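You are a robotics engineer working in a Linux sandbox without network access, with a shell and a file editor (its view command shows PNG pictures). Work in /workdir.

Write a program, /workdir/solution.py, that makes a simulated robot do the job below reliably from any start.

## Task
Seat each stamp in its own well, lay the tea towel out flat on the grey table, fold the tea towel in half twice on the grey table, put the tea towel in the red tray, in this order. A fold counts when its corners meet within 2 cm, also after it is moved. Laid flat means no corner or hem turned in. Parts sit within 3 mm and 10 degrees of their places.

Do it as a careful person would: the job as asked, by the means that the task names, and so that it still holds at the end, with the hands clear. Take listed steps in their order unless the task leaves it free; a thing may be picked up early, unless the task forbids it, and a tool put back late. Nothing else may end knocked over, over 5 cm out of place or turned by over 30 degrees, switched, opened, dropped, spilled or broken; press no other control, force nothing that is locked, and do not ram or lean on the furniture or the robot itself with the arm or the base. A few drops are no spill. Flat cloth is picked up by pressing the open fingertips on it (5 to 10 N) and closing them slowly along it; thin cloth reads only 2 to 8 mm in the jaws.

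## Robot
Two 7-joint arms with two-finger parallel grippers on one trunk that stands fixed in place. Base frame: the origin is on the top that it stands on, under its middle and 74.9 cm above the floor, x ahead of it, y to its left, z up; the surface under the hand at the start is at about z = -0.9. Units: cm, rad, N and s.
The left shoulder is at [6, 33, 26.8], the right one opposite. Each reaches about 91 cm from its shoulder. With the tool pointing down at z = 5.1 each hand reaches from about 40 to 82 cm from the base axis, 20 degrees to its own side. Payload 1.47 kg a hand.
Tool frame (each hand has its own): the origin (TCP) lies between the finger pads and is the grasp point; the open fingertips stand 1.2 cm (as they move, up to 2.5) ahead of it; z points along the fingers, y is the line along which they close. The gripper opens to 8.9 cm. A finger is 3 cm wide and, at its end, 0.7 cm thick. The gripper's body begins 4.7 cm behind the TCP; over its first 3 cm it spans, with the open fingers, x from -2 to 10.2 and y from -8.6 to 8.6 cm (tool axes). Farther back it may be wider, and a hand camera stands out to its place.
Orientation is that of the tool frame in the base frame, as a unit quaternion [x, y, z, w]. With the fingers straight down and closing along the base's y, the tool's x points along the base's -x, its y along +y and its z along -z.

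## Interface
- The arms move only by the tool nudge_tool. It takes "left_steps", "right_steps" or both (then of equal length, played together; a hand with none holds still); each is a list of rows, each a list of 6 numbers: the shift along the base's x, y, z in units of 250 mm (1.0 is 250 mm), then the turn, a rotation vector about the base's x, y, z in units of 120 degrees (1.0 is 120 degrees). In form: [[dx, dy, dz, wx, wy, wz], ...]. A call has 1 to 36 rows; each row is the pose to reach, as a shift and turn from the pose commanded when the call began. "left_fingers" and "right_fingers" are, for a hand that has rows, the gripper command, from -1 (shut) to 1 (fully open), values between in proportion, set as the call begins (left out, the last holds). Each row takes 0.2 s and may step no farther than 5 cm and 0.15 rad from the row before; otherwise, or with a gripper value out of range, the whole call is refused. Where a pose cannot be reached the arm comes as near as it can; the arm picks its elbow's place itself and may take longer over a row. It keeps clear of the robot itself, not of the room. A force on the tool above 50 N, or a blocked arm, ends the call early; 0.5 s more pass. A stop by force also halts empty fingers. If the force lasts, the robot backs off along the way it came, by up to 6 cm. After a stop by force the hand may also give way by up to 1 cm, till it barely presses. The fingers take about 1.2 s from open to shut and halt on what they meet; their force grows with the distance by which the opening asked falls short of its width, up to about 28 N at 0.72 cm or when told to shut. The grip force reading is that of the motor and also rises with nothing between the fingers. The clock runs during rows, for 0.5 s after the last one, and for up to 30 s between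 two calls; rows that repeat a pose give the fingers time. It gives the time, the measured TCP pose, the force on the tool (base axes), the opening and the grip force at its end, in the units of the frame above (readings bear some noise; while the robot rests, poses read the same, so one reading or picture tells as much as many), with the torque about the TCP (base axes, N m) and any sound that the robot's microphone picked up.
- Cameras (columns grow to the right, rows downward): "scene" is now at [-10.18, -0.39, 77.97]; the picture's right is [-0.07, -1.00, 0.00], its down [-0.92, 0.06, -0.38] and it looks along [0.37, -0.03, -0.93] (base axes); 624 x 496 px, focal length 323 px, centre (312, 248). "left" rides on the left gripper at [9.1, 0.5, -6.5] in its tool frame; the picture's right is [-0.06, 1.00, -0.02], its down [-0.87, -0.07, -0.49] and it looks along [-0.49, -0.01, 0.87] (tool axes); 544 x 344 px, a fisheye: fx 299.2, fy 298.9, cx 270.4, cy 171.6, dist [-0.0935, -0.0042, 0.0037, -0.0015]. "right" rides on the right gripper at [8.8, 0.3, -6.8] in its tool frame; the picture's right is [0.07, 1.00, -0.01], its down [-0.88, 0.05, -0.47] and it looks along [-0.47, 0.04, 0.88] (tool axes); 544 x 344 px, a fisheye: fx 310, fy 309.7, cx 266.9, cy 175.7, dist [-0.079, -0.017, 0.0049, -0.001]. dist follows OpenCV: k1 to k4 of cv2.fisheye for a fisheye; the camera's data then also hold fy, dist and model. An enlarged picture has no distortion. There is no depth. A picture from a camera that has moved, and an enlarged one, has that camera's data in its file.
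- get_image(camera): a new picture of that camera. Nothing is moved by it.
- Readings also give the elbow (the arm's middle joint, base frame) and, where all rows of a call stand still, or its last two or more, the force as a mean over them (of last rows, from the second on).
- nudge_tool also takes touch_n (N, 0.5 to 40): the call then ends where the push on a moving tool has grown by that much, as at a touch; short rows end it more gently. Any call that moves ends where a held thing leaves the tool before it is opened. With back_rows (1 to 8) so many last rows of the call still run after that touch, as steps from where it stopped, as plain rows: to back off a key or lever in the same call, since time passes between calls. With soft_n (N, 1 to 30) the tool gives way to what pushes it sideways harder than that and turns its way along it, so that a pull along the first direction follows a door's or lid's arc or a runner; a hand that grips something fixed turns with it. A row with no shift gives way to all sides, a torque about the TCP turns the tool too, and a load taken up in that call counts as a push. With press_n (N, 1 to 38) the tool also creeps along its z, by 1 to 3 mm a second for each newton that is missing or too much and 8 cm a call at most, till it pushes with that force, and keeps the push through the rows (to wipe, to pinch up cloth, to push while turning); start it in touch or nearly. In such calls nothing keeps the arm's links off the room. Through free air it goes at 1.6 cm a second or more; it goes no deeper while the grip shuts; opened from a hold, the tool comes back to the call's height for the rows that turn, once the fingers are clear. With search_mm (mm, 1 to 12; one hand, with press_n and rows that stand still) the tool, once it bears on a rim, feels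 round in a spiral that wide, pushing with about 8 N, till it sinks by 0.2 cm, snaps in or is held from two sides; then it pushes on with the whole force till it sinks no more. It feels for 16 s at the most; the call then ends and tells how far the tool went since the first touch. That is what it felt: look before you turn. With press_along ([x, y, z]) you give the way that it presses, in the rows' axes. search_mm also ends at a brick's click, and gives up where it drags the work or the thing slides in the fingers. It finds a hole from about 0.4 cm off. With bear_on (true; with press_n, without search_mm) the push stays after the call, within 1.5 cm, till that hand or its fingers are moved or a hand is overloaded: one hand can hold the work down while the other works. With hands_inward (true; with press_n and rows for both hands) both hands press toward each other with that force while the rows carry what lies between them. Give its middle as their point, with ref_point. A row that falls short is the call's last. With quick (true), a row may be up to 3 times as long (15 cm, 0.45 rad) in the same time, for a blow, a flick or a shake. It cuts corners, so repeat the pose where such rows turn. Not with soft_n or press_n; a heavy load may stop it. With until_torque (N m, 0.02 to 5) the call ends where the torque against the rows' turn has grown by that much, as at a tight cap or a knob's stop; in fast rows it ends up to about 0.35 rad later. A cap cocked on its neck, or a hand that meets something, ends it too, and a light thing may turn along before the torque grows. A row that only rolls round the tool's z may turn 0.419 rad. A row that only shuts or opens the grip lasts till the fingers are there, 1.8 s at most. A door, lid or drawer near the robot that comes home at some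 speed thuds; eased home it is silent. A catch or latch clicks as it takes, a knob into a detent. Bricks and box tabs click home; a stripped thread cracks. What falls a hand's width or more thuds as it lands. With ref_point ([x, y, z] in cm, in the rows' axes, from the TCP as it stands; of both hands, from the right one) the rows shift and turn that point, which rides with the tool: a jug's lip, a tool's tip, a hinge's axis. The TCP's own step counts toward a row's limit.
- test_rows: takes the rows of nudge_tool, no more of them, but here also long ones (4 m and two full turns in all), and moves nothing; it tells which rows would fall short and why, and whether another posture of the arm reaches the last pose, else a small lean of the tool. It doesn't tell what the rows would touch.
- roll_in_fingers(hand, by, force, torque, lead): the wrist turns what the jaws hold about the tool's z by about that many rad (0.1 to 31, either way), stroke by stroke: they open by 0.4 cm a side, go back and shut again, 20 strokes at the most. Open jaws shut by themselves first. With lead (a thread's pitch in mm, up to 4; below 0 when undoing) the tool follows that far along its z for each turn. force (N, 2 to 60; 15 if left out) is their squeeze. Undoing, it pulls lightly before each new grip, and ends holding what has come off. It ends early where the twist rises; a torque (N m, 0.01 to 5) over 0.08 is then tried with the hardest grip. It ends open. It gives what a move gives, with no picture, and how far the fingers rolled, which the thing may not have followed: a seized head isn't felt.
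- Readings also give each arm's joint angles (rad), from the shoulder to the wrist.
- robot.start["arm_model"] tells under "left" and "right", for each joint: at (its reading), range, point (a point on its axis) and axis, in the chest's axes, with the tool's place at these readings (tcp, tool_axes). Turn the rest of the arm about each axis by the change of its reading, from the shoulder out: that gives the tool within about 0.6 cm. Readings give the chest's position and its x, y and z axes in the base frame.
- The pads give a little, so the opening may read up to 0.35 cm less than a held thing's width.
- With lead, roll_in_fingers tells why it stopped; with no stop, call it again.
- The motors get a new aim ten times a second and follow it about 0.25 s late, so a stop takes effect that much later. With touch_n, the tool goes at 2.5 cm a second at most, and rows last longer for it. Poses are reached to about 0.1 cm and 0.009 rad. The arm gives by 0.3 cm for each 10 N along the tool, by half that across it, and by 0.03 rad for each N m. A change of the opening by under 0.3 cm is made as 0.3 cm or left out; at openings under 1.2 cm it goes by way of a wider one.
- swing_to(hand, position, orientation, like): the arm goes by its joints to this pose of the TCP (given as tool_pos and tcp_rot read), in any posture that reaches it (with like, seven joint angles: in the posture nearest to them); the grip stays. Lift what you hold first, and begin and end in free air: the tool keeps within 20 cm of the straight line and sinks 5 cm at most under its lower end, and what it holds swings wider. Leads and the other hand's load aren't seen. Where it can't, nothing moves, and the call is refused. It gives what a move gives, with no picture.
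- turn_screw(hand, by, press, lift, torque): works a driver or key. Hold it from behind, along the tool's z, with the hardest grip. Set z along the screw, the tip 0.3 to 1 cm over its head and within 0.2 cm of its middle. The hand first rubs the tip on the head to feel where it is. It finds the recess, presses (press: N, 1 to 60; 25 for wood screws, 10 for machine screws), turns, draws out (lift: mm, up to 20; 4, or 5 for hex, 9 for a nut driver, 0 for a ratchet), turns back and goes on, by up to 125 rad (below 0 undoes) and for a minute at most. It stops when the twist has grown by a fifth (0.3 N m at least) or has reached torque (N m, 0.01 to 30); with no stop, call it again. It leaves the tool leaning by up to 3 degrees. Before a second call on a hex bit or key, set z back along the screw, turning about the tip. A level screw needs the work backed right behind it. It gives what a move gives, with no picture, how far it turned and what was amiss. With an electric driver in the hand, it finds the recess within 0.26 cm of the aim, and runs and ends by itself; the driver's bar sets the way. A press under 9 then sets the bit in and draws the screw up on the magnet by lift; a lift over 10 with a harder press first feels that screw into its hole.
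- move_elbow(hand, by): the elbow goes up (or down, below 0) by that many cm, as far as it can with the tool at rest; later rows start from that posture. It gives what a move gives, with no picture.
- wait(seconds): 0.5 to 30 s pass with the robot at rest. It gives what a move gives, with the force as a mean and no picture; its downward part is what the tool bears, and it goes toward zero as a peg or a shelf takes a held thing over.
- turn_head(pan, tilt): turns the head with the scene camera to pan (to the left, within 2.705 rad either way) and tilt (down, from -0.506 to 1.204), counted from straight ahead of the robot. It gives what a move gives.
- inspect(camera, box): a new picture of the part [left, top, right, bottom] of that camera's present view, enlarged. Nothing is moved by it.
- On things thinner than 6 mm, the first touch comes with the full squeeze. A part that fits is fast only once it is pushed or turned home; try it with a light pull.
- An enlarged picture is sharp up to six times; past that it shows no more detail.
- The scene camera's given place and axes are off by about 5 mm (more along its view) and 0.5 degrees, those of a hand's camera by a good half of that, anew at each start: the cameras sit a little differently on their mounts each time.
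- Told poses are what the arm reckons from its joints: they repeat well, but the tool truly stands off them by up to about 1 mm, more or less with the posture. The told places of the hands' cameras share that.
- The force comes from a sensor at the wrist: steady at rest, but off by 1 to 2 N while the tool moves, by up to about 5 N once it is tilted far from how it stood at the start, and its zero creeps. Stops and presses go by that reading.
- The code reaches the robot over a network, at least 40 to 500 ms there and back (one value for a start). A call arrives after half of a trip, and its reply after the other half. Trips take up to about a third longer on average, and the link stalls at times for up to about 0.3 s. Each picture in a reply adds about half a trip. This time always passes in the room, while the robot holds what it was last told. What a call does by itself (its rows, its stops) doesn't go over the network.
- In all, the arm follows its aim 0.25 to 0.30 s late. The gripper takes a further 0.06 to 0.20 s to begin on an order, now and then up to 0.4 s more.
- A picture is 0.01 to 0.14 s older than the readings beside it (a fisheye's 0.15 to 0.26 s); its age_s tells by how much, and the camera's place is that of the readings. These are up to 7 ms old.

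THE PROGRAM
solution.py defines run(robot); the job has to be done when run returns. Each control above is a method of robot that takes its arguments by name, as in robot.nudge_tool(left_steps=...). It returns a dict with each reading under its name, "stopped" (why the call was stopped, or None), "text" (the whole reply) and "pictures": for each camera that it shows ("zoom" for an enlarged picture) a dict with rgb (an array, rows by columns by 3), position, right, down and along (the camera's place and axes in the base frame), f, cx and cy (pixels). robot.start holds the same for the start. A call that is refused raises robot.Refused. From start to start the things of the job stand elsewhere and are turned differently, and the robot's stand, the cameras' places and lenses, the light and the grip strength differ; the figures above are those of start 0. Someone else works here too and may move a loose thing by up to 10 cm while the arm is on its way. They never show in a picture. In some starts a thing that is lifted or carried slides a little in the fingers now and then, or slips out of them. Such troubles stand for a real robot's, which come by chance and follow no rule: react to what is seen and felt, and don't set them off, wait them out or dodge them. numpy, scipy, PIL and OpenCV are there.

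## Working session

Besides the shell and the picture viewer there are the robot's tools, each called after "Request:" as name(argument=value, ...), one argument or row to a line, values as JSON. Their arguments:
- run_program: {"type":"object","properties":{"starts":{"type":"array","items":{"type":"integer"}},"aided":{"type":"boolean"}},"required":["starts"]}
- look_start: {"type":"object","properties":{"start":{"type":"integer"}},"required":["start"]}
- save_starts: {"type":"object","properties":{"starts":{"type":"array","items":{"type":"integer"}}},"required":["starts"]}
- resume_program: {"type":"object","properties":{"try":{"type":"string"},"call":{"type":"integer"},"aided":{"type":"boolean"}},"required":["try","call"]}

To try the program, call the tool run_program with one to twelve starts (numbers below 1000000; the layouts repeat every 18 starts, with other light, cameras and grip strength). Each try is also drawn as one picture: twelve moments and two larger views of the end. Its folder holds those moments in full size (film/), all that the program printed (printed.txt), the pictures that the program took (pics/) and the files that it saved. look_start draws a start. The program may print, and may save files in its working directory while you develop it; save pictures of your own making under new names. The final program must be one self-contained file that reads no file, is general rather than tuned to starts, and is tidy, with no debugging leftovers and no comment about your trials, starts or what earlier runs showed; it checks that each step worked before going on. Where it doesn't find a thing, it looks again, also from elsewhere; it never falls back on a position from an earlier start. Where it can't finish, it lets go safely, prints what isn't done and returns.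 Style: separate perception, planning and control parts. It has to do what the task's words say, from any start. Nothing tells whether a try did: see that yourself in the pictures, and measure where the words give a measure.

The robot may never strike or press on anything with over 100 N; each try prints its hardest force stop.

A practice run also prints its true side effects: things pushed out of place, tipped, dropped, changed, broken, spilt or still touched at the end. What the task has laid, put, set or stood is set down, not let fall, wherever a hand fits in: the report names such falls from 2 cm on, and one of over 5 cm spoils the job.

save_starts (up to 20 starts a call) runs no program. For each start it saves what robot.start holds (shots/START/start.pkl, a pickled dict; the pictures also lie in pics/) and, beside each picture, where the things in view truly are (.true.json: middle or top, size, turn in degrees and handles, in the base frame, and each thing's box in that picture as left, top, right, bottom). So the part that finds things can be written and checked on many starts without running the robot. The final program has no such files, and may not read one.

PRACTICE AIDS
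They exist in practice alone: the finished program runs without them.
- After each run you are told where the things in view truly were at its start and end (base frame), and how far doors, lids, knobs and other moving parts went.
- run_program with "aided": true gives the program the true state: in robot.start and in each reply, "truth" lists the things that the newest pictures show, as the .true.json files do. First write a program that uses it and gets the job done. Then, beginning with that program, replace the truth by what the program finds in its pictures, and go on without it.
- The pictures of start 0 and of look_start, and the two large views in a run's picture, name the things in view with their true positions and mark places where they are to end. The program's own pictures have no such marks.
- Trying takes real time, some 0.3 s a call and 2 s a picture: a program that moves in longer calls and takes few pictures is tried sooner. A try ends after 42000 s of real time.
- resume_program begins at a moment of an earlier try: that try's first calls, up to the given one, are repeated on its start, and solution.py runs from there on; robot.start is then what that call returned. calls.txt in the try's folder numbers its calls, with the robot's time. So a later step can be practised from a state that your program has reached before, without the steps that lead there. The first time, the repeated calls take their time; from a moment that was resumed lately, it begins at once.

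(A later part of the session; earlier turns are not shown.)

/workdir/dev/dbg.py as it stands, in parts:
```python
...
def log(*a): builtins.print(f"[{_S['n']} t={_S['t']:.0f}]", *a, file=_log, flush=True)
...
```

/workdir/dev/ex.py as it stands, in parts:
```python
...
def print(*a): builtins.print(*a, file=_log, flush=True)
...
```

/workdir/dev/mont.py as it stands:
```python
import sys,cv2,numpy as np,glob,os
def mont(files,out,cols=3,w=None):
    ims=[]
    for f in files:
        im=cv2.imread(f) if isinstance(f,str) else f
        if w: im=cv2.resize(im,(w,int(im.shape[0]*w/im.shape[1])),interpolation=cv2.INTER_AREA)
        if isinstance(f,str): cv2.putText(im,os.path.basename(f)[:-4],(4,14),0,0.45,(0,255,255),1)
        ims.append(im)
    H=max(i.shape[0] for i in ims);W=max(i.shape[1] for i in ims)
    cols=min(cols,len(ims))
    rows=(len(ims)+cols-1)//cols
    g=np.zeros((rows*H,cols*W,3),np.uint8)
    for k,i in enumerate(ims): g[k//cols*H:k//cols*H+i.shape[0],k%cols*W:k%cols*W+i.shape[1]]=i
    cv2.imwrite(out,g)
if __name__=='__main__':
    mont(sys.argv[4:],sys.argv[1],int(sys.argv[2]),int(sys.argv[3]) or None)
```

Request:
run_program(
  starts=[0,2,3,4,5,7,9,13],
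  aided=true,
)

```text
start 0: the program ran to its end; ended at 376 s after 208 calls; force stops 0; side effects: gift tray was pushed out of place; picture: runs/011_start0/film.png
truly, at the start (base frame, cm): yellow star stamp middle [43.3, -37.0, 1.5], turned -107.0 degrees; green triangle stamp middle [55.4, -27.8, 0.9], turned 21.0 degrees; red round stamp middle [46.7, -48.6, 1.5], turned -44.0 degrees; blue square stamp middle [51.2, -38.5, 1.5], turned 173.0 degrees; teal hexagon stamp middle [43.4, -27.2, 1.2], turned -131.0 degrees; pink heart stamp middle [43.1, -43.0, 1.5], turned -142.0 degrees; tea towel middle [33.8, -5.0, 1.4], its own corners [[20.1, -6.8, -0.8], [34.8, -9.8, -0.8], [43.3, 0.2, -0.8], [29.3, -6.7, 5.5]], 21% lying open; grey table top [21.6, -2.6, -0.9], turned -93.0 degrees; red tray top [43.3, 22.5, -0.5], turned -76.0 degrees; grey project board middle [39.6, -37.8, -0.4], turned 75.0 degrees; wooden stamp holder middle [33.4, -36.2, 0.4], turned 75.0 degrees; red tray middle [43.3, 22.5, 0.6], turned 104.0 degrees
truly, at the end (base frame, cm): yellow star stamp middle [43.3, -37.0, 1.5], turned -107.0 degrees; green triangle stamp middle [55.4, -27.8, 0.9], turned 21.0 degrees; red round stamp middle [46.7, -48.6, 1.5], turned -44.0 degrees; blue square stamp middle [51.2, -38.5, 1.5], turned 173.0 degrees; teal hexagon stamp middle [43.4, -27.2, 1.2], turned -131.0 degrees; pink heart stamp middle [43.1, -43.0, 1.5], turned -142.0 degrees; tea towel middle [51.1, -0.2, 0.3], its own corners [[37.1, -7.2, -0.5], [57.6, 13.2, -0.8], [53.8, 16.7, -0.8], [42.4, -9.3, -0.4]], 21% lying open; grey table top [21.6, -2.6, -0.9], turned -93.0 degrees; red tray top [43.3, 34.9, -0.5], turned -75.0 degrees; red tray middle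 [43.3, 34.9, 0.6], turned 105.0 degrees; grey project board middle [39.6, -37.8, -0.4], turned 75.0 degrees; wooden stamp holder middle [33.4, -36.2, 0.4], turned 75.0 degrees

start 2: the program ran to its end; ended at 250 s after 165 calls; force stops 0; side effects: none; picture: runs/011_start2/film.png
truly, at the start (base frame, cm): yellow star stamp middle [49.7, -34.0, 2.2], turned 21.0 degrees; green triangle stamp middle [58.6, -19.7, 1.9], turned 123.0 degrees; red round stamp middle [49.4, -40.4, 2.2], turned -21.0 degrees; blue square stamp middle [57.6, -31.6, 2.2], turned -57.0 degrees; teal hexagon stamp middle [51.3, -19.8, 1.9], turned -162.0 degrees; pink heart stamp middle [59.4, -39.6, 2.2], turned 71.0 degrees; tea towel middle [39.2, 2.0, 1.4], its own corners [[27.4, -6.5, -0.3], [43.1, -2.3, -0.3], [45.6, 11.1, -0.3], [32.5, 9.3, -0.1]], 27% lying open; grey table top [21.4, 0.0, -0.4], turned -84.0 degrees; red tray top [35.9, 33.0, 0.0], turned -75.0 degrees; wooden stamp holder middle [37.9, -35.3, 0.9], turned 105.0 degrees; grey project board middle [44.7, -33.5, 0.1], turned 105.0 degrees; red tray middle [35.9, 33.0, 1.0], turned 105.0 degrees
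truly, at the end (base frame, cm): yellow star stamp middle [49.7, -34.0, 2.2], turned 21.0 degrees; green triangle stamp middle [58.6, -19.7, 1.9], turned 123.0 degrees; red round stamp middle [49.4, -40.4, 2.2], turned -21.0 degrees; blue square stamp middle [57.6, -31.6, 2.2], turned -57.0 degrees; teal hexagon stamp middle [51.3, -19.8, 1.9], turned -162.0 degrees; pink heart stamp middle [59.4, -39.6, 2.2], turned 71.0 degrees; tea towel middle [36.9, 4.9, 0.2], its own corners [[27.7, -10.9, 0.6], [34.8, -9.3, 1.6], [31.8, 19.9, 1.1], [27.0, 18.7, -0.2]], 43% lying open; grey table top [21.4, 0.0, -0.4], turned -84.0 degrees; red tray top [36.1, 36.2, 0.0], turned -75.0 degrees; red tray middle [36.1, 36.2, 1.0], turned 105.0 degrees

start 3: the program ran to its end; ended at 368 s after 207 calls; force stops 0; side effects: tea towel is still touched; picture: runs/011_start3/film.png
truly, at the start (base frame, cm): yellow star stamp middle [42.0, -31.4, 2.3], turned 24.0 degrees; green triangle stamp middle [45.5, -36.9, 2.3], turned -91.0 degrees; red round stamp middle [42.4, -50.4, 2.0], turned -88.0 degrees; blue square stamp middle [41.7, -42.7, 2.3], turned 169.0 degrees; teal hexagon stamp middle [51.8, -30.4, 2.3], turned -17.0 degrees; pink heart stamp middle [49.0, -47.4, 2.3], turned 177.0 degrees; tea towel middle [38.0, -3.7, 1.7], its own corners [[25.7, -9.8, -0.1], [41.3, -8.3, -0.1], [44.9, 5.1, -0.1], [31.4, 1.8, 0.3]], 26% lying open; grey table top [17.4, -5.0, -0.2], turned -89.0 degrees; red tray top [36.5, 29.9, 0.2], turned -86.0 degrees; grey project board middle [38.0, -38.6, 0.3], turned 89.0 degrees; wooden stamp holder middle [31.7, -38.5, 1.3], turned 89.0 degrees; red tray middle [36.5, 29.9, 1.3], turned 94.0 degrees
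truly, at the end (base frame, cm): yellow star stamp middle [42.0, -31.4, 2.3], turned 24.0 degrees; green triangle stamp middle [45.5, -36.9, 2.3], turned -91.0 degrees; red round stamp middle [42.4, -50.4, 2.0], turned -88.0 degrees; blue square stamp middle [41.7, -42.7, 2.3], turned 169.0 degrees; teal hexagon stamp middle [51.8, -30.4, 2.3], turned -17.0 degrees; pink heart stamp middle [49.0, -47.4, 2.3], turned 177.0 degrees; tea towel middle [54.1, 31.6, 3.0], its own corners [[45.5, 28.7, 15.6], [56.1, 27.1, -12.4], [59.0, 40.0, -16.9], [45.3, 22.9, 6.9]], 17% lying open; grey table top [17.4, -5.0, -0.2], turned -89.0 degrees; red tray top [36.4, 32.4, 0.2], turned -86.0 degrees; red tray middle [36.4, 32.4, 1.3], turned 94.0 degrees; grey project board middle [38.0, -38.6, 0.3], turned 89.0 degrees; wooden stamp holder middle [31.7, -38.5, 1.3], turned 89.0 degrees

start 4: the program ran to its end; ended at 418 s after 209 calls; force stops 0; side effects: gift tray was pushed out of place; picture: runs/011_start4/film.png
truly, at the start (base frame, cm): yellow star stamp middle [41.8, -48.9, 1.9], turned 172.0 degrees; green triangle stamp middle [41.2, -27.4, 2.3], turned 42.0 degrees; red round stamp middle [43.4, -41.4, 2.3], turned -165.0 degrees; blue square stamp middle [54.6, -38.5, 2.3], turned -65.0 degrees; teal hexagon stamp middle [54.2, -28.6, 2.3], turned -143.0 degrees; pink heart stamp middle [55.2, -47.7, 1.7], turned -115.0 degrees; tea towel middle [38.8, -6.3, 1.9], its own corners [[24.3, -9.8, 0.0], [41.5, -11.2, 0.0], [48.3, 0.5, 0.0], [35.0, -0.5, 0.1]], 23% lying open; grey table top [22.4, -1.8, -0.1], turned -94.0 degrees; red tray top [41.0, 23.9, 0.3], turned -87.0 degrees; wooden stamp holder middle [32.8, -37.4, 1.2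], turned 94.0 degrees; grey project board middle [40.0, -36.9, 0.4], turned 94.0 degrees; red tray middle [41.0, 23.9, 1.4], turned 93.0 degrees
truly, at the end (base frame, cm): yellow star stamp middle [41.8, -48.9, 1.9], turned 172.0 degrees; green triangle stamp middle [41.2, -27.4, 2.3], turned 42.0 degrees; red round stamp middle [43.4, -41.4, 2.3], turned -165.0 degrees; blue square stamp middle [54.6, -38.5, 2.3], turned -65.0 degrees; teal hexagon stamp middle [54.2, -28.6, 2.3], turned -143.0 degrees; pink heart stamp middle [55.2, -47.7, 1.7], turned -115.0 degrees; tea towel middle [49.7, 0.0, 1.2], its own corners [[44.6, -17.1, 0.0], [56.2, 13.8, 1.0], [42.8, 14.2, 0.0], [38.8, -13.9, 2.0]], 33% lying open; grey table top [22.4, -1.8, -0.1], turned -94.0 degrees; red tray top [41.1, 31.5, 0.3], turned -88.0 degrees; red tray middle [41.1, 31.5, 1.4], turned 92.0 degrees; grey project board middle [40.0, -36.9, 0.4], turned 94.0 degrees; wooden stamp holder middle [32.8, -37.4, 1.2], turned 94.0 degrees

start 5: the program ran to its end; ended at 243 s after 158 calls; force stops 0; side effects: gift tray was pushed out of place; picture: runs/011_start5/film.png
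truly, at the start (base frame, cm): yellow star stamp middle [42.9, -33.9, 1.7], turned 98.0 degrees; green triangle stamp middle [46.4, -44.1, 1.7], turned -27.0 degrees; red round stamp middle [44.5, -38.9, 1.7], turned 155.0 degrees; blue square stamp middle [51.3, -44.1, 1.7], turned 30.0 degrees; teal hexagon stamp middle [52.2, -35.2, 1.7], turned 96.0 degrees; pink heart stamp middle [54.3, -46.7, 1.7], turned -57.0 degrees; tea towel middle [31.9, -6.5, 0.9], its own corners [[17.9, -12.1, -0.9], [33.5, -11.4, -0.8], [42.2, 0.8, -0.9], [24.5, -0.9, -0.7]], 26% lying open; grey table top [18.4, -6.3, -0.9], turned -90.0 degrees; red tray top [38.6, 23.5, -0.5], turned -103.0 degrees; wooden stamp holder middle [31.3, -43.0, 0.8], turned 105.0 degrees; grey project board middle [38.4, -41.1, -0.4], turned 105.0 degrees; red tray middle [38.6, 23.5, 0.6], turned 77.0 degrees
truly, at the end (base frame, cm): yellow star stamp middle [42.9, -33.9, 1.7], turned 98.0 degrees; green triangle stamp middle [46.4, -44.1, 1.7], turned -27.0 degrees; red round stamp middle [44.5, -38.9, 1.7], turned 155.0 degrees; blue square stamp middle [51.3, -44.1, 1.7], turned 30.0 degrees; teal hexagon stamp middle [52.2, -35.2, 1.7], turned 96.0 degrees; pink heart stamp middle [54.3, -46.7, 1.7], turned -57.0 degrees; tea towel middle [51.7, -3.4, -0.2], its own corners [[34.4, -9.6, -0.8], [47.2, 1.2, -0.6], [44.8, 7.0, -0.2], [45.7, -8.6, -0.9]], 27% lying open; grey table top [18.4, -6.3, -0.9], turned -90.0 degrees; red tray top [38.2, 34.4, -0.5], turned -102.0 degrees; red tray middle [38.2, 34.4, 0.6], turned 78.0 degrees; grey project board middle [38.4, -41.1, -0.4], turned 105.0 degrees; wooden stamp holder middle [31.3, -43.0, 0.8], turned 105.0 degrees; dauber middle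 [44.9, 66.9, 1.7], turned -90.0 degrees

start 7: the program ran to its end; ended at 493 s after 270 calls; force stops 2, the hardest at 74 N; side effects: gift tray was pushed out of place; picture: runs/011_start7/film.png
truly, at the start (base frame, cm): yellow star stamp middle [44.3, -30.9, 1.7], turned -177.0 degrees; green triangle stamp middle [55.9, -26.2, 1.0], turned 146.0 degrees; red round stamp middle [43.6, -37.9, 1.7], turned -130.0 degrees; blue square stamp middle [54.2, -35.8, 1.7], turned 77.0 degrees; teal hexagon stamp middle [44.0, -42.8, 1.7], turned 8.0 degrees; pink heart stamp middle [51.0, -41.9, 1.7], turned 76.0 degrees; tea towel middle [31.4, -1.1, 1.5], its own corners [[18.7, -6.5, -0.7], [34.2, -5.1, -0.7], [39.2, 7.2, -0.7], [26.7, 3.7, -0.7]], 20% lying open; grey table top [20.1, -3.5, -0.8], turned -87.0 degrees; red tray top [39.9, 23.5, -0.4], turned -104.0 degrees; wooden stamp holder middle [33.4, -39.0, 0.5], turned 98.0 degrees; grey project board middle [40.4, -38.0, -0.2], turned 98.0 degrees; red tray middle [39.9, 23.5, 0.6], turned 76.0 degrees
truly, at the end (base frame, cm): yellow star stamp middle [44.3, -30.9, 1.7], turned -177.0 degrees; green triangle stamp middle [55.9, -26.2, 1.0], turned 146.0 degrees; red round stamp middle [43.6, -37.9, 1.7], turned -130.0 degrees; blue square stamp middle [54.2, -35.8, 1.7], turned 77.0 degrees; teal hexagon stamp middle [44.0, -42.8, 1.7], turned 8.0 degrees; pink heart stamp middle [51.0, -41.9, 1.7], turned 76.0 degrees; tea towel middle [36.3, -7.6, 0.5], its own corners [[45.3, 5.3, -0.5], [36.8, 8.0, -0.7], [36.9, -12.9, -0.7], [35.1, -15.1, -0.7]], 24% lying open; grey table top [20.1, -3.5, -0.8], turned -87.0 degrees; red tray top [39.9, 35.1, -0.4], turned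 -104.0 degrees; red tray middle [39.9, 35.1, 0.6], turned 76.0 degrees; grey project board middle [40.4, -38.0, -0.2], turned 98.0 degrees; wooden stamp holder middle [33.4, -39.0, 0.5], turned 98.0 degrees

start 9: the program ran to its end; ended at 341 s after 174 calls; force stops 1, the hardest at 54 N; side effects: gift tray was pushed out of place; tea towel is still touched; picture: runs/011_start9/film.png
truly, at the start (base frame, cm): yellow star stamp middle [48.2, -24.7, 2.1], turned 135.0 degrees; green triangle stamp middle [41.2, -26.3, 2.1], turned -85.0 degrees; red round stamp middle [41.3, -38.6, 2.1], turned -21.0 degrees; blue square stamp middle [48.0, -33.7, 2.1], turned 98.0 degrees; teal hexagon stamp middle [44.2, -20.2, 1.9], turned 154.0 degrees; pink heart stamp middle [51.8, -38.6, 2.1], turned 177.0 degrees; tea towel middle [40.8, 6.3, 1.6], its own corners [[27.7, 0.5, -0.3], [43.6, 2.3, -0.3], [49.1, 14.1, -0.3], [34.0, 6.7, 1.8]], 21% lying open; grey table top [19.3, 3.1, -0.4], turned -90.0 degrees; red tray top [42.4, 31.9, 0.0], turned -87.0 degrees; grey project board middle [38.2, -31.7, 0.2], turned 92.0 degrees; wooden stamp holder middle [31.3, -31.9, 1.0], turned 92.0 degrees; red tray middle [42.4, 31.9, 1.1], turned 93.0 degrees
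truly, at the end (base frame, cm): yellow star stamp middle [48.2, -24.7, 2.1], turned 135.0 degrees; green triangle stamp middle [41.2, -26.3, 2.1], turned -85.0 degrees; red round stamp middle [41.3, -38.6, 2.1], turned -21.0 degrees; blue square stamp middle [48.0, -33.7, 2.1], turned 98.0 degrees; teal hexagon stamp middle [44.2, -20.2, 1.9], turned 154.0 degrees; pink heart stamp middle [51.8, -38.6, 2.1], turned 177.0 degrees; tea towel middle [37.6, -9.3, 1.3], its own corners [[28.2, -21.0, 0.0], [33.4, -20.1, 1.8], [52.6, -2.9, -0.3], [29.5, -12.8, 5.3]], 28% lying open; grey table top [19.3, 3.1, -0.4], turned -90.0 degrees; red tray top [47.1, 28.5, 0.0], turned -86.0 degrees; wooden stamp holder middle [31.3, -31.9, 1.0], turned 92.0 degrees; grey project board middle [38.2, -31.7, 0.2], turned 92.0 degrees; red tray middle [47.1, 28.5, 1.1], turned 94.0 degrees

start 13: the program ran to its end; ended at 400 s after 218 calls; force stops 0; side effects: gift tray was pushed out of place; picture: runs/011_start13/film.png
truly, at the start (base frame, cm): yellow star stamp middle [49.1, -45.7, 1.8], turned 59.0 degrees; green triangle stamp middle [54.8, -34.2, 1.3], turned 81.0 degrees; red round stamp middle [42.9, -51.0, 1.7], turned -143.0 degrees; blue square stamp middle [47.1, -37.9, 1.8], turned 73.0 degrees; teal hexagon stamp middle [44.0, -32.1, 1.8], turned 153.0 degrees; pink heart stamp middle [42.3, -38.6, 1.8], turned 48.0 degrees; tea towel middle [35.1, -4.3, 1.5], its own corners [[21.5, -7.3, -0.6], [34.2, -10.3, -0.6], [43.0, 4.0, -0.6], [28.8, -4.9, 4.6]], 20% lying open; grey table top [21.9, -3.3, -0.7], turned -95.0 degrees; red tray top [45.7, 23.0, -0.3], turned -87.0 degrees; wooden stamp holder middle [30.3, -40.1, 0.6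], turned 90.0 degrees; grey project board middle [37.4, -40.1, -0.2], turned 90.0 degrees; red tray middle [45.7, 23.0, 0.9], turned 93.0 degrees
truly, at the end (base frame, cm): yellow star stamp middle [49.1, -45.7, 1.8], turned 59.0 degrees; green triangle stamp middle [54.8, -34.2, 1.3], turned 81.0 degrees; red round stamp middle [42.9, -51.0, 1.7], turned -143.0 degrees; blue square stamp middle [47.1, -37.9, 1.8], turned 73.0 degrees; teal hexagon stamp middle [44.0, -32.1, 1.8], turned 153.0 degrees; pink heart stamp middle [42.3, -38.6, 1.8], turned 48.0 degrees; tea towel middle [49.6, -4.0, 0.4], its own corners [[53.1, 17.5, -0.2], [37.7, -10.9, 2.5], [32.7, -17.4, 0.1], [48.4, -5.1, -0.6]], 25% lying open; grey table top [21.9, -3.3, -0.7], turned -95.0 degrees; red tray top [45.7, 32.8, -0.3], turned -87.0 degrees; red tray middle [45.7, 32.8, 0.9], turned 93.0 degrees; grey project board middle [37.4, -40.1, -0.2], turned 90.0 degrees; wooden stamp holder middle [30.3, -40.1, 0.6], turned 90.0 degrees; dauber middle [54.8, 67.3, 1.9], turned -95.0 degrees
```

```bash
cd /workdir; for s in 0 2 3 4 5 7 9 13; do echo == $s; grep -E "(laid|fold[12]|lifted|dragged) TRUE|SETBACK|STOP|SHORT|Error" runs/011_start$s/log.txt | cut -c1-125 | head -9; done; grep posture runs/011_start0/log.txt; python3 - <<'E'
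import glob,collections
R=[l.split() for f in glob.glob('runs/011*/log.txt') for l in open(f) if 'PINCH' in l]
for name,key in dict(tag=lambda r:r[3],w=lambda r:r[6],p=lambda r:r[8],slow=lambda r:r[10],soft=lambda r:r[12]).items():
    D=collections.defaultdict(list)
    for r in R: D[key(r)].append(float(r[-4])>0.04)
    print(name,{k:f"{sum(v)}/{len(v)}" for k,v in D.items()})
for r in R:
    if float(r[-4])<0.04 or r[3] in('study','fold1','fold2'): print(' '.join(r[3:]))
E
python3 dev/vw.py 11 all "scene (kite|spread)" 8 245 0:4 ; python3 dev/vw.py 11 all "scene (kite|spread)" 4 330 0:4; python3 - <<'E'
import cv2,numpy as np
m=cv2.imread('out/m.png');h=m.shape[0]//2
cv2.imwrite('out/m.png',cv2.resize(np.hstack([m[:h],m[h:2*h]]),None,fx=.72,fy=.72,interpolation=cv2.INTER_AREA))
E
```

```text
== 0
[105 t=185] SETBACK no partner
[202 t=365] SETBACK no partner
== 2
[79 t=130] laid TRUE [[14.9, -13.6, 1.0], [56.0, -6.8, -0.3], [52.6, 22.5, 0.8], [13.2, 14.7, 1.8]] 0.89 1.9
[143 t=217] dragged TRUE [[28.4, -11.0, 0.8], [65.7, -6.2, 0.4], [63.1, 22.9, 1.6], [27.2, 18.7, 0.6]] 0.83 4.4
[148 t=228]   STOP stopped in row 3 (left hand): the arm was blocked (upper arm on something outside); the commanded pose is 
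[152 t=232] fold1 TRUE [[27.7, -10.9, 0.6], [34.8, -9.3, 1.6], [31.8, 19.9, 1.1], [27.0, 18.7, -0.2]] 0.43 2.3
[155 t=239]   SHORT left [45.05 18.48  3.  ] 0.8204670764281536 at [45.17 19.5  12.59] 0.8 fold2 run
[155 t=239]   SHORT right [30.74 17.98  3.  ] 2.39126340322305 at [32.28 13.12 12.86] 2.09 fold2 run
[164 t=248] fold2 lifted TRUE [[27.7, -10.9, 0.6], [34.8, -9.3, 1.6], [31.8, 19.9, 1.1], [27.0, 18.7, -0.2]] 0.43 2.3
[165 t=250]   SHORT left [45.95 -7.22  3.35] 0.8204670764281536 at [45.14 17.3  15.36] 0.8 arc fold2
[165 t=250]   SHORT right [31.65 -7.72  3.35] 2.39126340322305 at [32.22 11.82 16.55] 2.12 arc fold2
== 3
[107 t=183] SETBACK no partner
[205 t=363] SETBACK no partner
== 4
[101 t=198] SETBACK no partner
[203 t=405] SETBACK no partner
== 5
[98 t=165] SETBACK no partner
[153 t=234]   STOP stopped in row 2 (right hand): the held thing left the tool; the commanded pose is now the measured one
[153 t=234] SETBACK no grip
== 7
[99 t=176] SETBACK lost [0.0, 0.44]
[173 t=321] laid TRUE [[54.0, -0.6, -0.1], [14.8, 11.9, -0.7], [19.3, -15.4, -0.7], [34.7, -14.1, -0.7]] 0.6 1.5
[241 t=438] dragged TRUE [[64.4, 3.1, 1.1], [26.8, 11.5, -0.7], [22.6, -16.3, -0.7], [45.0, -13.4, -0.7]] 0.61 5.6
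[246 t=459]   STOP stopped in row 10 (right hand): the arm was blocked (upper arm on something outside); the commanded pose i
[250 t=464]   STOP stopped in row 2 (right hand): the arm was blocked (upper arm on something outside); the commanded pose is
[254 t=468] fold1 TRUE [[45.3, 5.3, -0.5], [36.8, 8.0, -0.7], [36.9, -12.9, -0.7], [35.1, -15.1, -0.7]] 0.24 4.0
[256 t=474]   STOP stopped in row 16 (left hand): the force on the tool passed its limit at 64 N (the readings are from after
[269 t=489] fold2 lifted TRUE [[45.3, 5.3, -0.5], [36.8, 8.0, -0.7], [36.9, -12.9, -0.7], [35.1, -15.1, -0.7]] 0.24 4.0
[270 t=493]   STOP stopped in row 4 (right hand): the force on the tool passed its limit at 74 N (the readings are from after
== 9
[69 t=146] laid TRUE [[14.2, -13.9, 1.5], [56.0, -9.2, -0.3], [54.6, 20.7, 0.1], [12.5, 15.8, -0.2]] 0.91 1.5
[126 t=245]   STOP stopped in row 10 (left hand): the force on the tool passed its limit at 54 N (the readings are from after
[134 t=259]   STOP stopped in row 1 (left hand): the held thing left the tool; the commanded pose is now the measured one
[149 t=292] dragged TRUE [[31.1, -21.6, 0.4], [66.0, -6.1, 5.2], [61.3, 17.7, -4.3], [22.6, 7.9, -0.3]] 0.82 5.2
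[158 t=309] fold1 TRUE [[29.4, -21.9, 0.6], [35.7, -20.5, 2.0], [54.4, -5.6, -0.2], [22.9, 8.1, -0.3]] 0.5 3.2
[173 t=336] fold2 lifted TRUE [[28.0, -20.6, 0.1], [33.9, -19.7, 2.0], [53.3, -4.1, -0.2], [24.2, 6.5, 6.0]] 0.45 6.8
[174 t=341]   SHORT left [ 54.19 -12.45   3.35] 1.0324410588202526 at [53.29 -8.46  7.28] 1.04 arc fold2
[174 t=341]   SHORT right [ 32.27 -17.97   3.35] 2.603237385615149 at [ 31.4  -14.35   7.1 ] 2.6 arc fold2
== 13
[103 t=190] SETBACK no partner
[120 t=218]   STOP stopped in row 2 (right hand): the held thing left the tool; the commanded pose is now the measured one
[212 t=388] SETBACK no partner
[14 t=21] posture left [ 0.59 -0.23 -0.5   2.27 -0.07  1.1   0.73] [0.508, -0.246, -0.403, 2.269, -0.108, 1.107, 0.763] 1.1999999999999993
[15 t=23] posture right [ 0.54 -0.25 -0.5   2.27  0.12  1.11  0.56] [0.433, -0.237, -0.333, 2.265, -0.089, 1.108, 0.744] 1.8999999999999986
tag {'heap': '13/18', 'kite': '13/13', 'spread': '23/23', 'study': '23/24', 'fold1': '7/8', 'fold2': '1/6'}
w {'6': '34/38', '4.5': '45/52', '3.5': '1/2'}
p {'10': '32/33', '6': '48/59'}
slow {'0': '44/48', '1': '36/44'}
soft {'0': '59/66', '1': '21/26'}
study across w 4.5 p 6 slow 0 soft 0 l off -0.9 -0.9 F 6.0 5.9 z0 2.52 closed 0.2 28.2 lifted 0.2 28.1 dt 9.5
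study across w 4.5 p 6 slow 0 soft 0 r off -2.7 -2.7 F 6.2 7.5 z0 2.62 closed 0.24 27.7 lifted 0.24 27.7 dt 9.5
study hemB w 4.5 p 10 slow 0 soft 0 l off 0.9 0.9 F 10.5 10.3 z0 2.52 closed 0.71 12.7 lifted 0.24 27.5 dt 10.1
study hemB w 4.5 p 10 slow 0 soft 0 r off -0.4 -0.4 F 8.6 9.0 z0 2.51 closed 0.36 27.8 lifted 0.36 28.0 dt 10.1
study bis w 6 p 10 slow 1 soft 0 l off 1.3 1.3 F 11.5 10.3 z0 2.24 closed 0.24 28.3 lifted 0.24 28.3 dt 14.0
study bis w 6 p 10 slow 1 soft 0 r off -0.4 -0.4 F 10.8 9.5 z0 2.35 closed 0.59 6.6 lifted 0.36 28.7 dt 14.0
study hemA w 6 p 6 slow 1 soft 0 l off 1.2 1.2 F 4.8 7.0 z0 2.28 closed 0.24 27.4 lifted 0.24 27.7 dt 12.7
study hemA w 6 p 6 slow 1 soft 0 r off -3.7 -3.7 F 5.4 6.1 z0 2.18 closed 0.44 4.4 lifted 0.44 4.3 dt 12.7
fold1 hemA w 4.5 p 6 slow 0 soft 1 l off 1.7 1.3 F 6.3 6.3 z0 2.53 closed 0.24 28.4 lifted 0.24 27.8 dt 10.5
fold1 hemA w 4.5 p 6 slow 0 soft 1 r off -2.6 -2.5 F 5.8 8.5 z0 2.52 closed 0.36 27.3 lifted 0.36 28.3 dt 10.5
fold2 bis w 4.5 p 6 slow 1 soft 1 l off -10.2 -13.7 F 0.1 0.2 z0 11.93 closed 0.0 22.6 lifted 0.0 23.1 dt 13.8
fold2 bis w 4.5 p 6 slow 1 soft 1 r off 4.2 10.9 F 0.0 -0.2 z0 11.69 closed 0.0 22.8 lifted 0.0 22.6 dt 13.8
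heap bis w 6 p 6 slow 0 soft 1 r off 1.4 -0.4 F 6.1 6.6 z0 2.36 closed 0.0 21.3 lifted 0.0 21.4 dt 10.2
heap bis w 4.5 p 6 slow 1 soft 0 r off 3.7 3.7 F 5.7 6.1 z0 2.61 closed 0.0 22.8 lifted 0.0 23.0 dt 11.5
heap bis w 4.5 p 6 slow 1 soft 0 r off 3.9 3.9 F 4.9 6.5 z0 2.7 closed 0.0 21.2 lifted 0.0 21.4 dt 11.0
heap bis w 4.5 p 6 slow 1 soft 0 r off 2.8 2.8 F 5.3 5.6 z0 2.7 closed 0.0 22.8 lifted 0.0 23.0 dt 11.1
heap bis w 4.5 p 6 slow 1 soft 0 r off 3.1 3.1 F 5.6 7.0 z0 2.71 closed 0.0 23.1 lifted 0.0 23.0 dt 11.2
study hemB w 6 p 10 slow 0 soft 0 l off 1.4 1.4 F 12.6 9.6 z0 2.23 closed 0.45 4.3 lifted 0.39 2.8 dt 7.7
study hemB w 6 p 10 slow 0 soft 0 r off -0.5 -0.5 F 9.9 10.1 z0 2.26 closed 0.31 6.7 lifted 0.28 6.5 dt 7.7
study bis w 6 p 10 slow 1 soft 0 l off 1.6 1.6 F 11.7 9.9 z0 2.23 closed 0.31 3.5 lifted 0.31 3.6 dt 12.5
study bis w 6 p 10 slow 1 soft 0 r off -1.8 -1.8 F 11.0 10.1 z0 2.27 closed 0.11 28.1 lifted 0.11 27.5 dt 12.5
study hemA w 4.5 p 6 slow 0 soft 0 l off 1.9 1.9 F 7.8 5.9 z0 2.51 closed 0.31 4.8 lifted 0.31 5.1 dt 7.4
study hemA w 4.5 p 6 slow 0 soft 0 r off 0.3 0.3 F 6.3 6.5 z0 2.56 closed 0.28 4.6 lifted 0.28 4.9 dt 7.4
study across w 4.5 p 6 slow 0 soft 1 l off -0.7 -1.3 F 6.0 7.5 z0 2.49 closed 1.01 20.7 lifted 0.95 20.9 dt 10.0
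study across w 4.5 p 6 slow 0 soft 1 r off 0.7 0.6 F 6.1 5.3 z0 2.52 closed 0.45 2.8 lifted 0.25 27.8 dt 10.0
fold1 hemA w 4.5 p 6 slow 1 soft 0 l off 0.2 0.2 F 7.7 7.9 z0 2.51 closed 0.48 6.0 lifted 0.25 27.4 dt 13.9
fold1 hemA w 4.5 p 6 slow 1 soft 0 r off 0.2 0.2 F 6.4 5.8 z0 2.56 closed 1.04 19.7 lifted 1.01 17.8 dt 13.9
fold2 bis w 6 p 6 slow 0 soft 0 l off 1.4 1.4 F 0.2 0.0 z0 12.0 closed 0.0 21.6 lifted 0.0 20.3 dt 8.4
fold2 bis w 6 p 6 slow 0 soft 0 r off -0.4 -0.4 F 0.3 0.2 z0 12.22 closed 0.0 22.4 lifted 0.0 23.0 dt 8.4
study hemB w 4.5 p 6 slow 0 soft 1 l off -0.1 -0.1 F 6.6 5.5 z0 2.54 closed 0.68 5.6 lifted 0.68 5.7 dt 11.8
study hemB w 4.5 p 6 slow 0 soft 1 r off -1.7 -1.2 F 6.6 4.9 z0 2.55 closed 0.65 4.6 lifted 0.65 4.7 dt 11.8
study bis w 4.5 p 6 slow 1 soft 0 l off 1.0 1.0 F 7.6 6.2 z0 2.55 closed 0.47 4.1 lifted 0.25 27.4 dt 14.0
study bis w 4.5 p 6 slow 1 soft 0 r off -1.6 -1.6 F 6.6 5.5 z0 2.54 closed 0.68 4.8 lifted 0.21 27.6 dt 14.0
study across w 3.5 p 6 slow 0 soft 1 l off 0.6 0.8 F 5.3 4.9 z0 2.65 closed 0.0 22.6 lifted 0.0 22.8 dt 12.9
study across w 3.5 p 6 slow 0 soft 1 r off -1.1 -1.0 F 5.8 6.7 z0 2.67 closed 0.61 4.1 lifted 0.21 27.6 dt 12.9
study hemA w 4.5 p 6 slow 1 soft 0 l off 1.1 1.1 F 7.5 5.4 z0 2.55 closed 0.25 28.2 lifted 0.25 27.5 dt 14.4
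study hemA w 4.5 p 6 slow 1 soft 0 r off 0.2 0.2 F 6.3 5.5 z0 2.53 closed 0.61 5.2 lifted 0.32 27.6 dt 14.4
fold1 bis w 4.5 p 10 slow 1 soft 1 l off 2.8 3.0 F 10.6 9.8 z0 5.12 closed 0.0 22.7 lifted 0.0 22.7 dt 17.8
fold1 bis w 4.5 p 10 slow 1 soft 1 r off 4.4 -1.6 F 10.1 9.7 z0 2.53 closed 0.55 4.0 lifted 0.29 27.8 dt 17.8
fold1 bis w 6 p 6 slow 0 soft 0 l off 1.8 1.8 F 5.7 4.3 z0 2.95 closed 3.04 19.4 lifted 3.04 19.3 dt 18.9
fold1 bis w 6 p 6 slow 0 soft 0 r off -0.8 -0.8 F 4.6 5.9 z0 2.29 closed 0.97 27.8 lifted 0.29 28.1 dt 18.9
fold2 bis w 6 p 6 slow 1 soft 0 l off 0.2 0.2 F -0.2 6.0 z0 2.41 closed 0.0 22.6 lifted 0.0 22.9 dt 16.0
fold2 bis w 6 p 6 slow 1 soft 0 r off 5.8 5.8 F -0.2 4.1 z0 2.34 closed 1.04 18.6 lifted 1.04 18.1 dt 16.0
32
32
```

View /workdir/out/m.png

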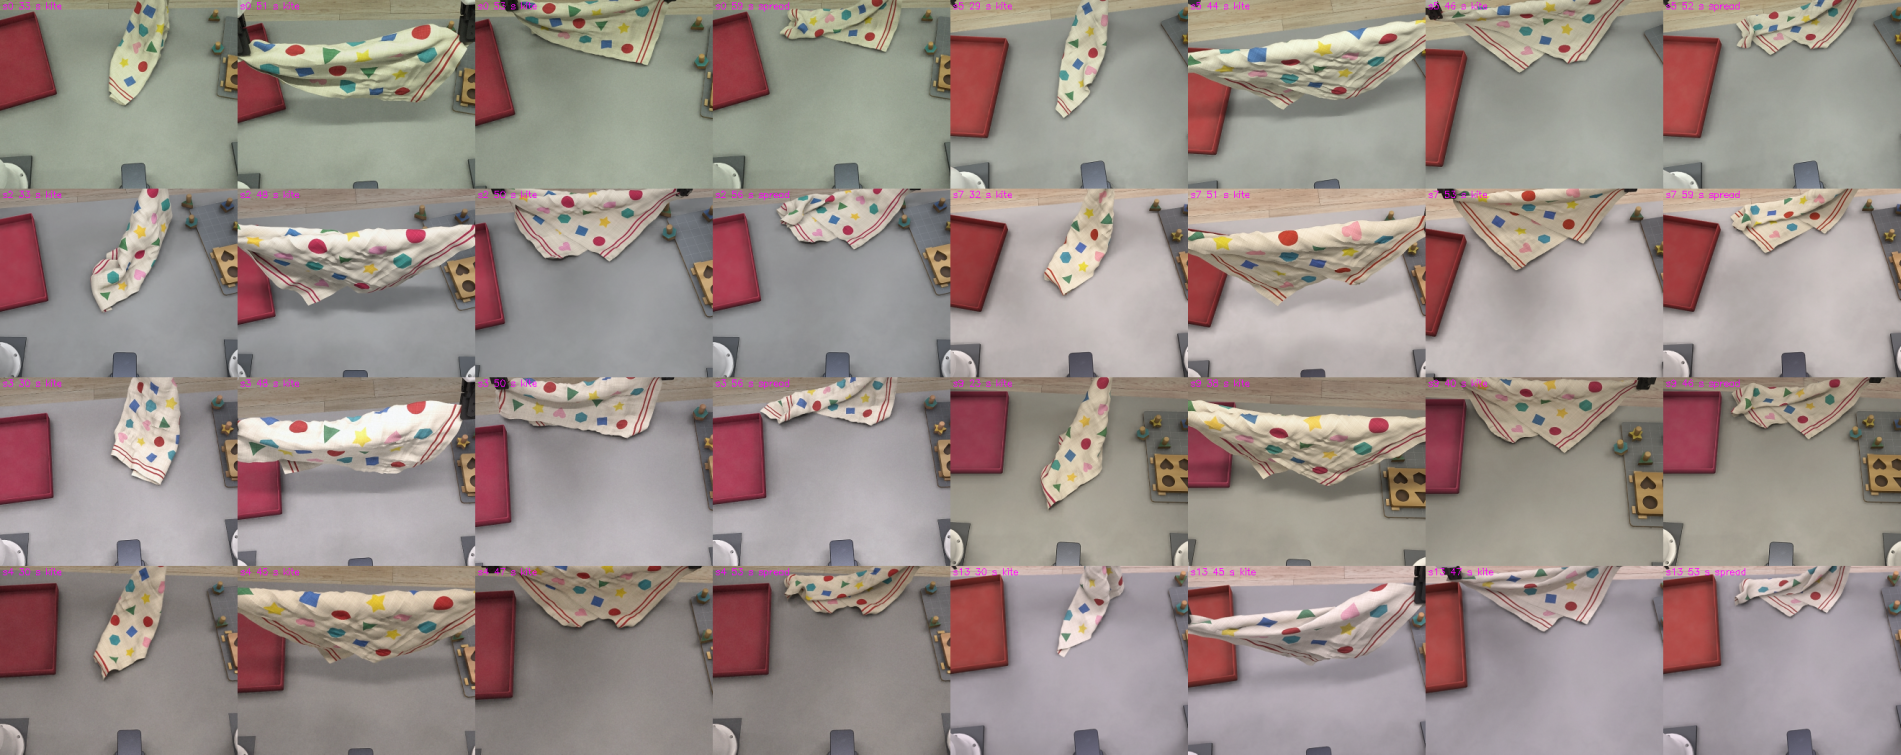

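```bash
cd /workdir
for s in 0 3 7 13; do echo == $s; grep -A1 -m1 "spread TRUE" runs/011_start$s/log.txt | cut -c1-200; done; python3 dev/vw.py 11 2,9 "scene (hang|laid|dragged|fold1)|left fold1|right fold1" 8 240 0:8
```

```text
== 0
[59 t=102] spread TRUE [[57.0, -22.9, 9.2], [56.1, 14.3, -0.8], [52.4, 17.3, -0.1], [43.8, -14.0, -0.8]] 0.31 10.4
[59 t=102]    seen 455 [([44.6, -14.4], 0.93, 'l'), ([60.9, -21.2], 0.87, 'r'), ([62.8, 15.8], 0.87, 'l'), ([54.1, 18.2], 0.8, 'r')]
== 3
[56 t=95] spread TRUE [[57.2, -23.3, 11.8], [51.5, 13.1, 1.1], [52.2, 22.5, 1.2], [49.3, -12.8, 0.3]] 0.33 12.1
[56 t=95]    seen 309 [([57.8, -18.7], 0.87, 'r'), ([54.2, 24.2], 0.89, 'l'), ([49.0, 17.7], 0.24, 'r')]
== 7
[59 t=104] spread TRUE [[57.5, -25.5, 11.5], [40.7, 6.8, 0.0], [50.5, 14.4, -0.4], [47.1, -11.5, -0.7]] 0.34 11.5
[59 t=104]    seen 438 [([47.8, -11.3], 0.92, 'l'), ([60.9, -21.4], 0.62, 'r'), ([56.1, 17.6], 0.68, 'l'), ([41.7, 7.2], 0.92, 'r')]
== 13
[53 t=101] spread TRUE [[57.1, -23.9, 11.1], [45.0, -0.5, -0.2], [51.3, 16.0, -0.6], [45.5, -11.8, -0.6]] 0.28 11.9
[53 t=101]    seen 393 [([46.3, -12.0], 0.89, 'l'), ([60.6, -21.1], 0.86, 'r'), ([62.5, 12.5], 0.09, 'r'), ([52.1, 16.0], 0.29, 'l'), ([45.9, -0.7], 0.89, 'r')]
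16
```

View /workdir/out/m.png

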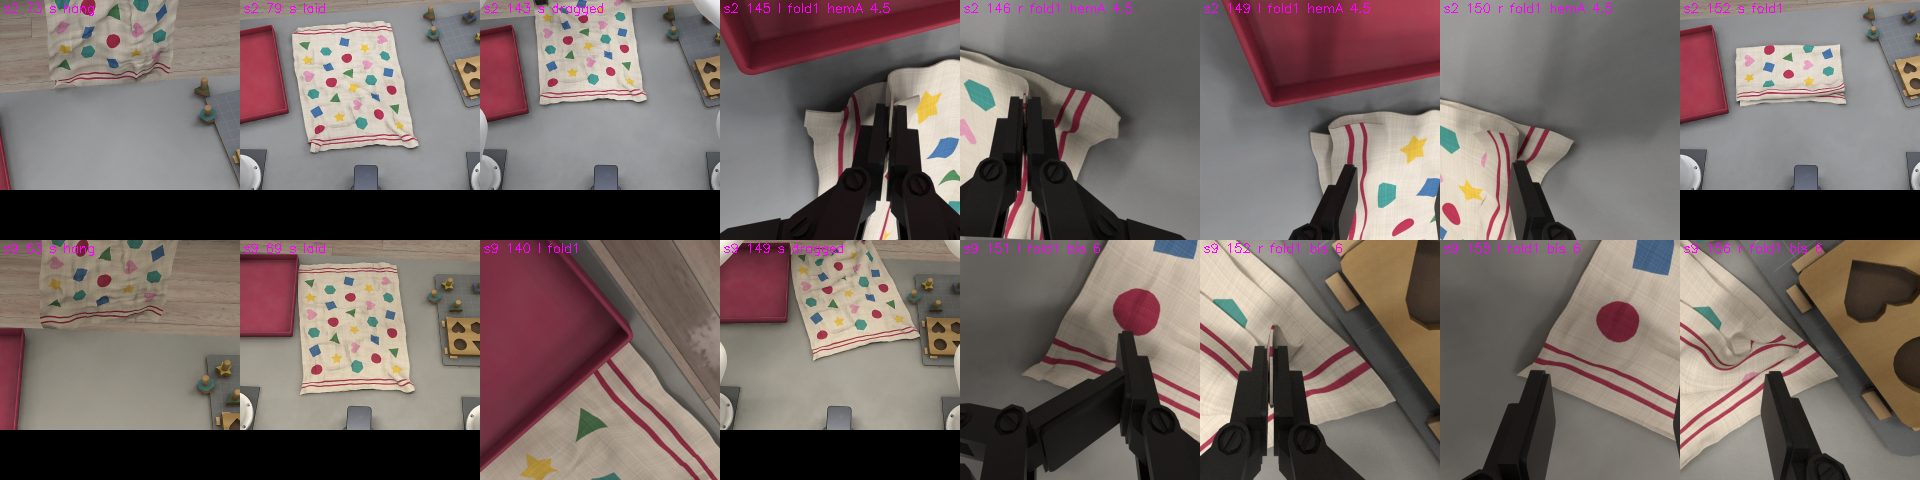

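```bash
cd /workdir
for s in 4 5; do grep -E "crown (hang )?TRUE" runs/011_start$s/log.txt | head -4| cut -c1-140; done; sed -n 68,79p runs/011_start2/calls.txt | tr '\n' ';'; python3 dev/vw.py 11 4,5,0 "scene spread" 8 240 0:8
cat > dev/ik.py <<'E'
import pickle,glob,numpy as np
from scipy.spatial.transform import Rotation as R
np.set_printoptions(precision=2,suppress=True)
st=pickle.load(open('shots/0/start.pkl','rb'));AM=st['arm_model']
def load(f):
    o=[]
    with open(f,'rb') as g:
        while 1:
            try:o.append(pickle.load(g))
            except EOFError:return o
if __name__=='__main__': print(AM['right'])
E
python3 dev/ik.py
```

```text
[45 t=87] crown hang TRUE [[27.4, -28.0, 32.8], [26.3, 6.7, 13.8], [26.0, 25.1, 33.2], [27.8, -7.5, 13.5]] 0.12 36.2
[47 t=92] crown TRUE [[58.3, -28.0, 10.2], [46.3, 6.1, 2.4], [56.9, 25.0, 9.8], [47.4, -6.5, 0.0]] 0.27 13.1
[69 t=134] crown hang TRUE [[27.4, -24.7, 32.8], [23.6, 12.0, 17.2], [23.5, 20.8, 33.7], [26.8, -6.4, 11.9]] 0.13 37.1
[71 t=138] crown TRUE [[58.4, -24.7, 10.2], [48.8, 11.2, 2.5], [54.5, 20.9, 9.2], [46.1, -6.0, 0.0]] 0.31 14.0
[44 t=71] crown hang TRUE [[27.3, -28.3, 32.2], [25.2, 7.5, 10.9], [27.0, 26.3, 34.0], [26.6, -8.3, 11.3]] 0.11 34.1
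[46 t=75] crown TRUE [[58.1, -28.5, 9.5], [43.5, 7.1, -0.5], [57.1, 26.3, 10.9], [46.9, -7.7, -0.8]] 0.31 10.9
[67 t=111] crown hang TRUE [[27.3, -27.5, 32.2], [25.9, 9.9, 13.2], [26.5, 27.0, 32.9], [27.4, -6.6, 12.8]] 0.11 35.7
[69 t=115] crown TRUE [[58.0, -27.6, 9.5], [46.0, 9.6, -0.5], [57.1, 27.0, 9.8], [47.0, -6.4, -0.8]] 0.28 13.0
68 106.0 s nudge_tool;69 107.4 s nudge_tool;70 110.5 s nudge_tool;71 112.2 s nudge_tool;72 115.3 s nudge_tool;73 115.4 s inspect;74 121.5 s nudge_tool;75 123.1 s nudge_tool;76 124.6 s nudge_tool;77 127.4 s nudge_tool;78 129.9 s nudge_tool;79 130.0 s inspect;22
{'at': [-1.01508, -0.46391, 0.53756, 2.215, 0.23824, 1.33954, 2.56092], 'range': [[-3.05433, 3.05433], [-2.02458, 2.05949], [-3.05433, 3.05433], [-0.05236, 3.15905], [-3.05433, 3.05433], [-1.65806, 3.10669], [-3.05433, 3.05433]], 'point': [[6.0, -33.0, 0.0], [6.0, -33.0, 0.0], [-0.92, -21.86, 26.21], [3.49, -23.87, 28.22], [33.81, -41.58, 27.69], [33.81, -41.58, 27.69], [40.16, -45.75, 17.99]], 'axis': [[0.0, 0.0, 1.0], [0.8495, 0.5276, 0.0], [-0.2361, 0.3802, 0.8943], [0.4881, 0.8422, -0.2291], [0.8137, -0.5341, -0.2296], [0.5488, 0.8359, 0.0005], [-0.0001, 0.0007, -1.0]], 'slides': [False, False, False, False, False, False, False], 'tcp': [40.16, -45.74, 3.01], 'tool_axes': [[-1.0, 0.0002, 0.0001], [0.0002, 1.0, 0.0007], [-0.0001, 0.0007, -1.0]]}
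```

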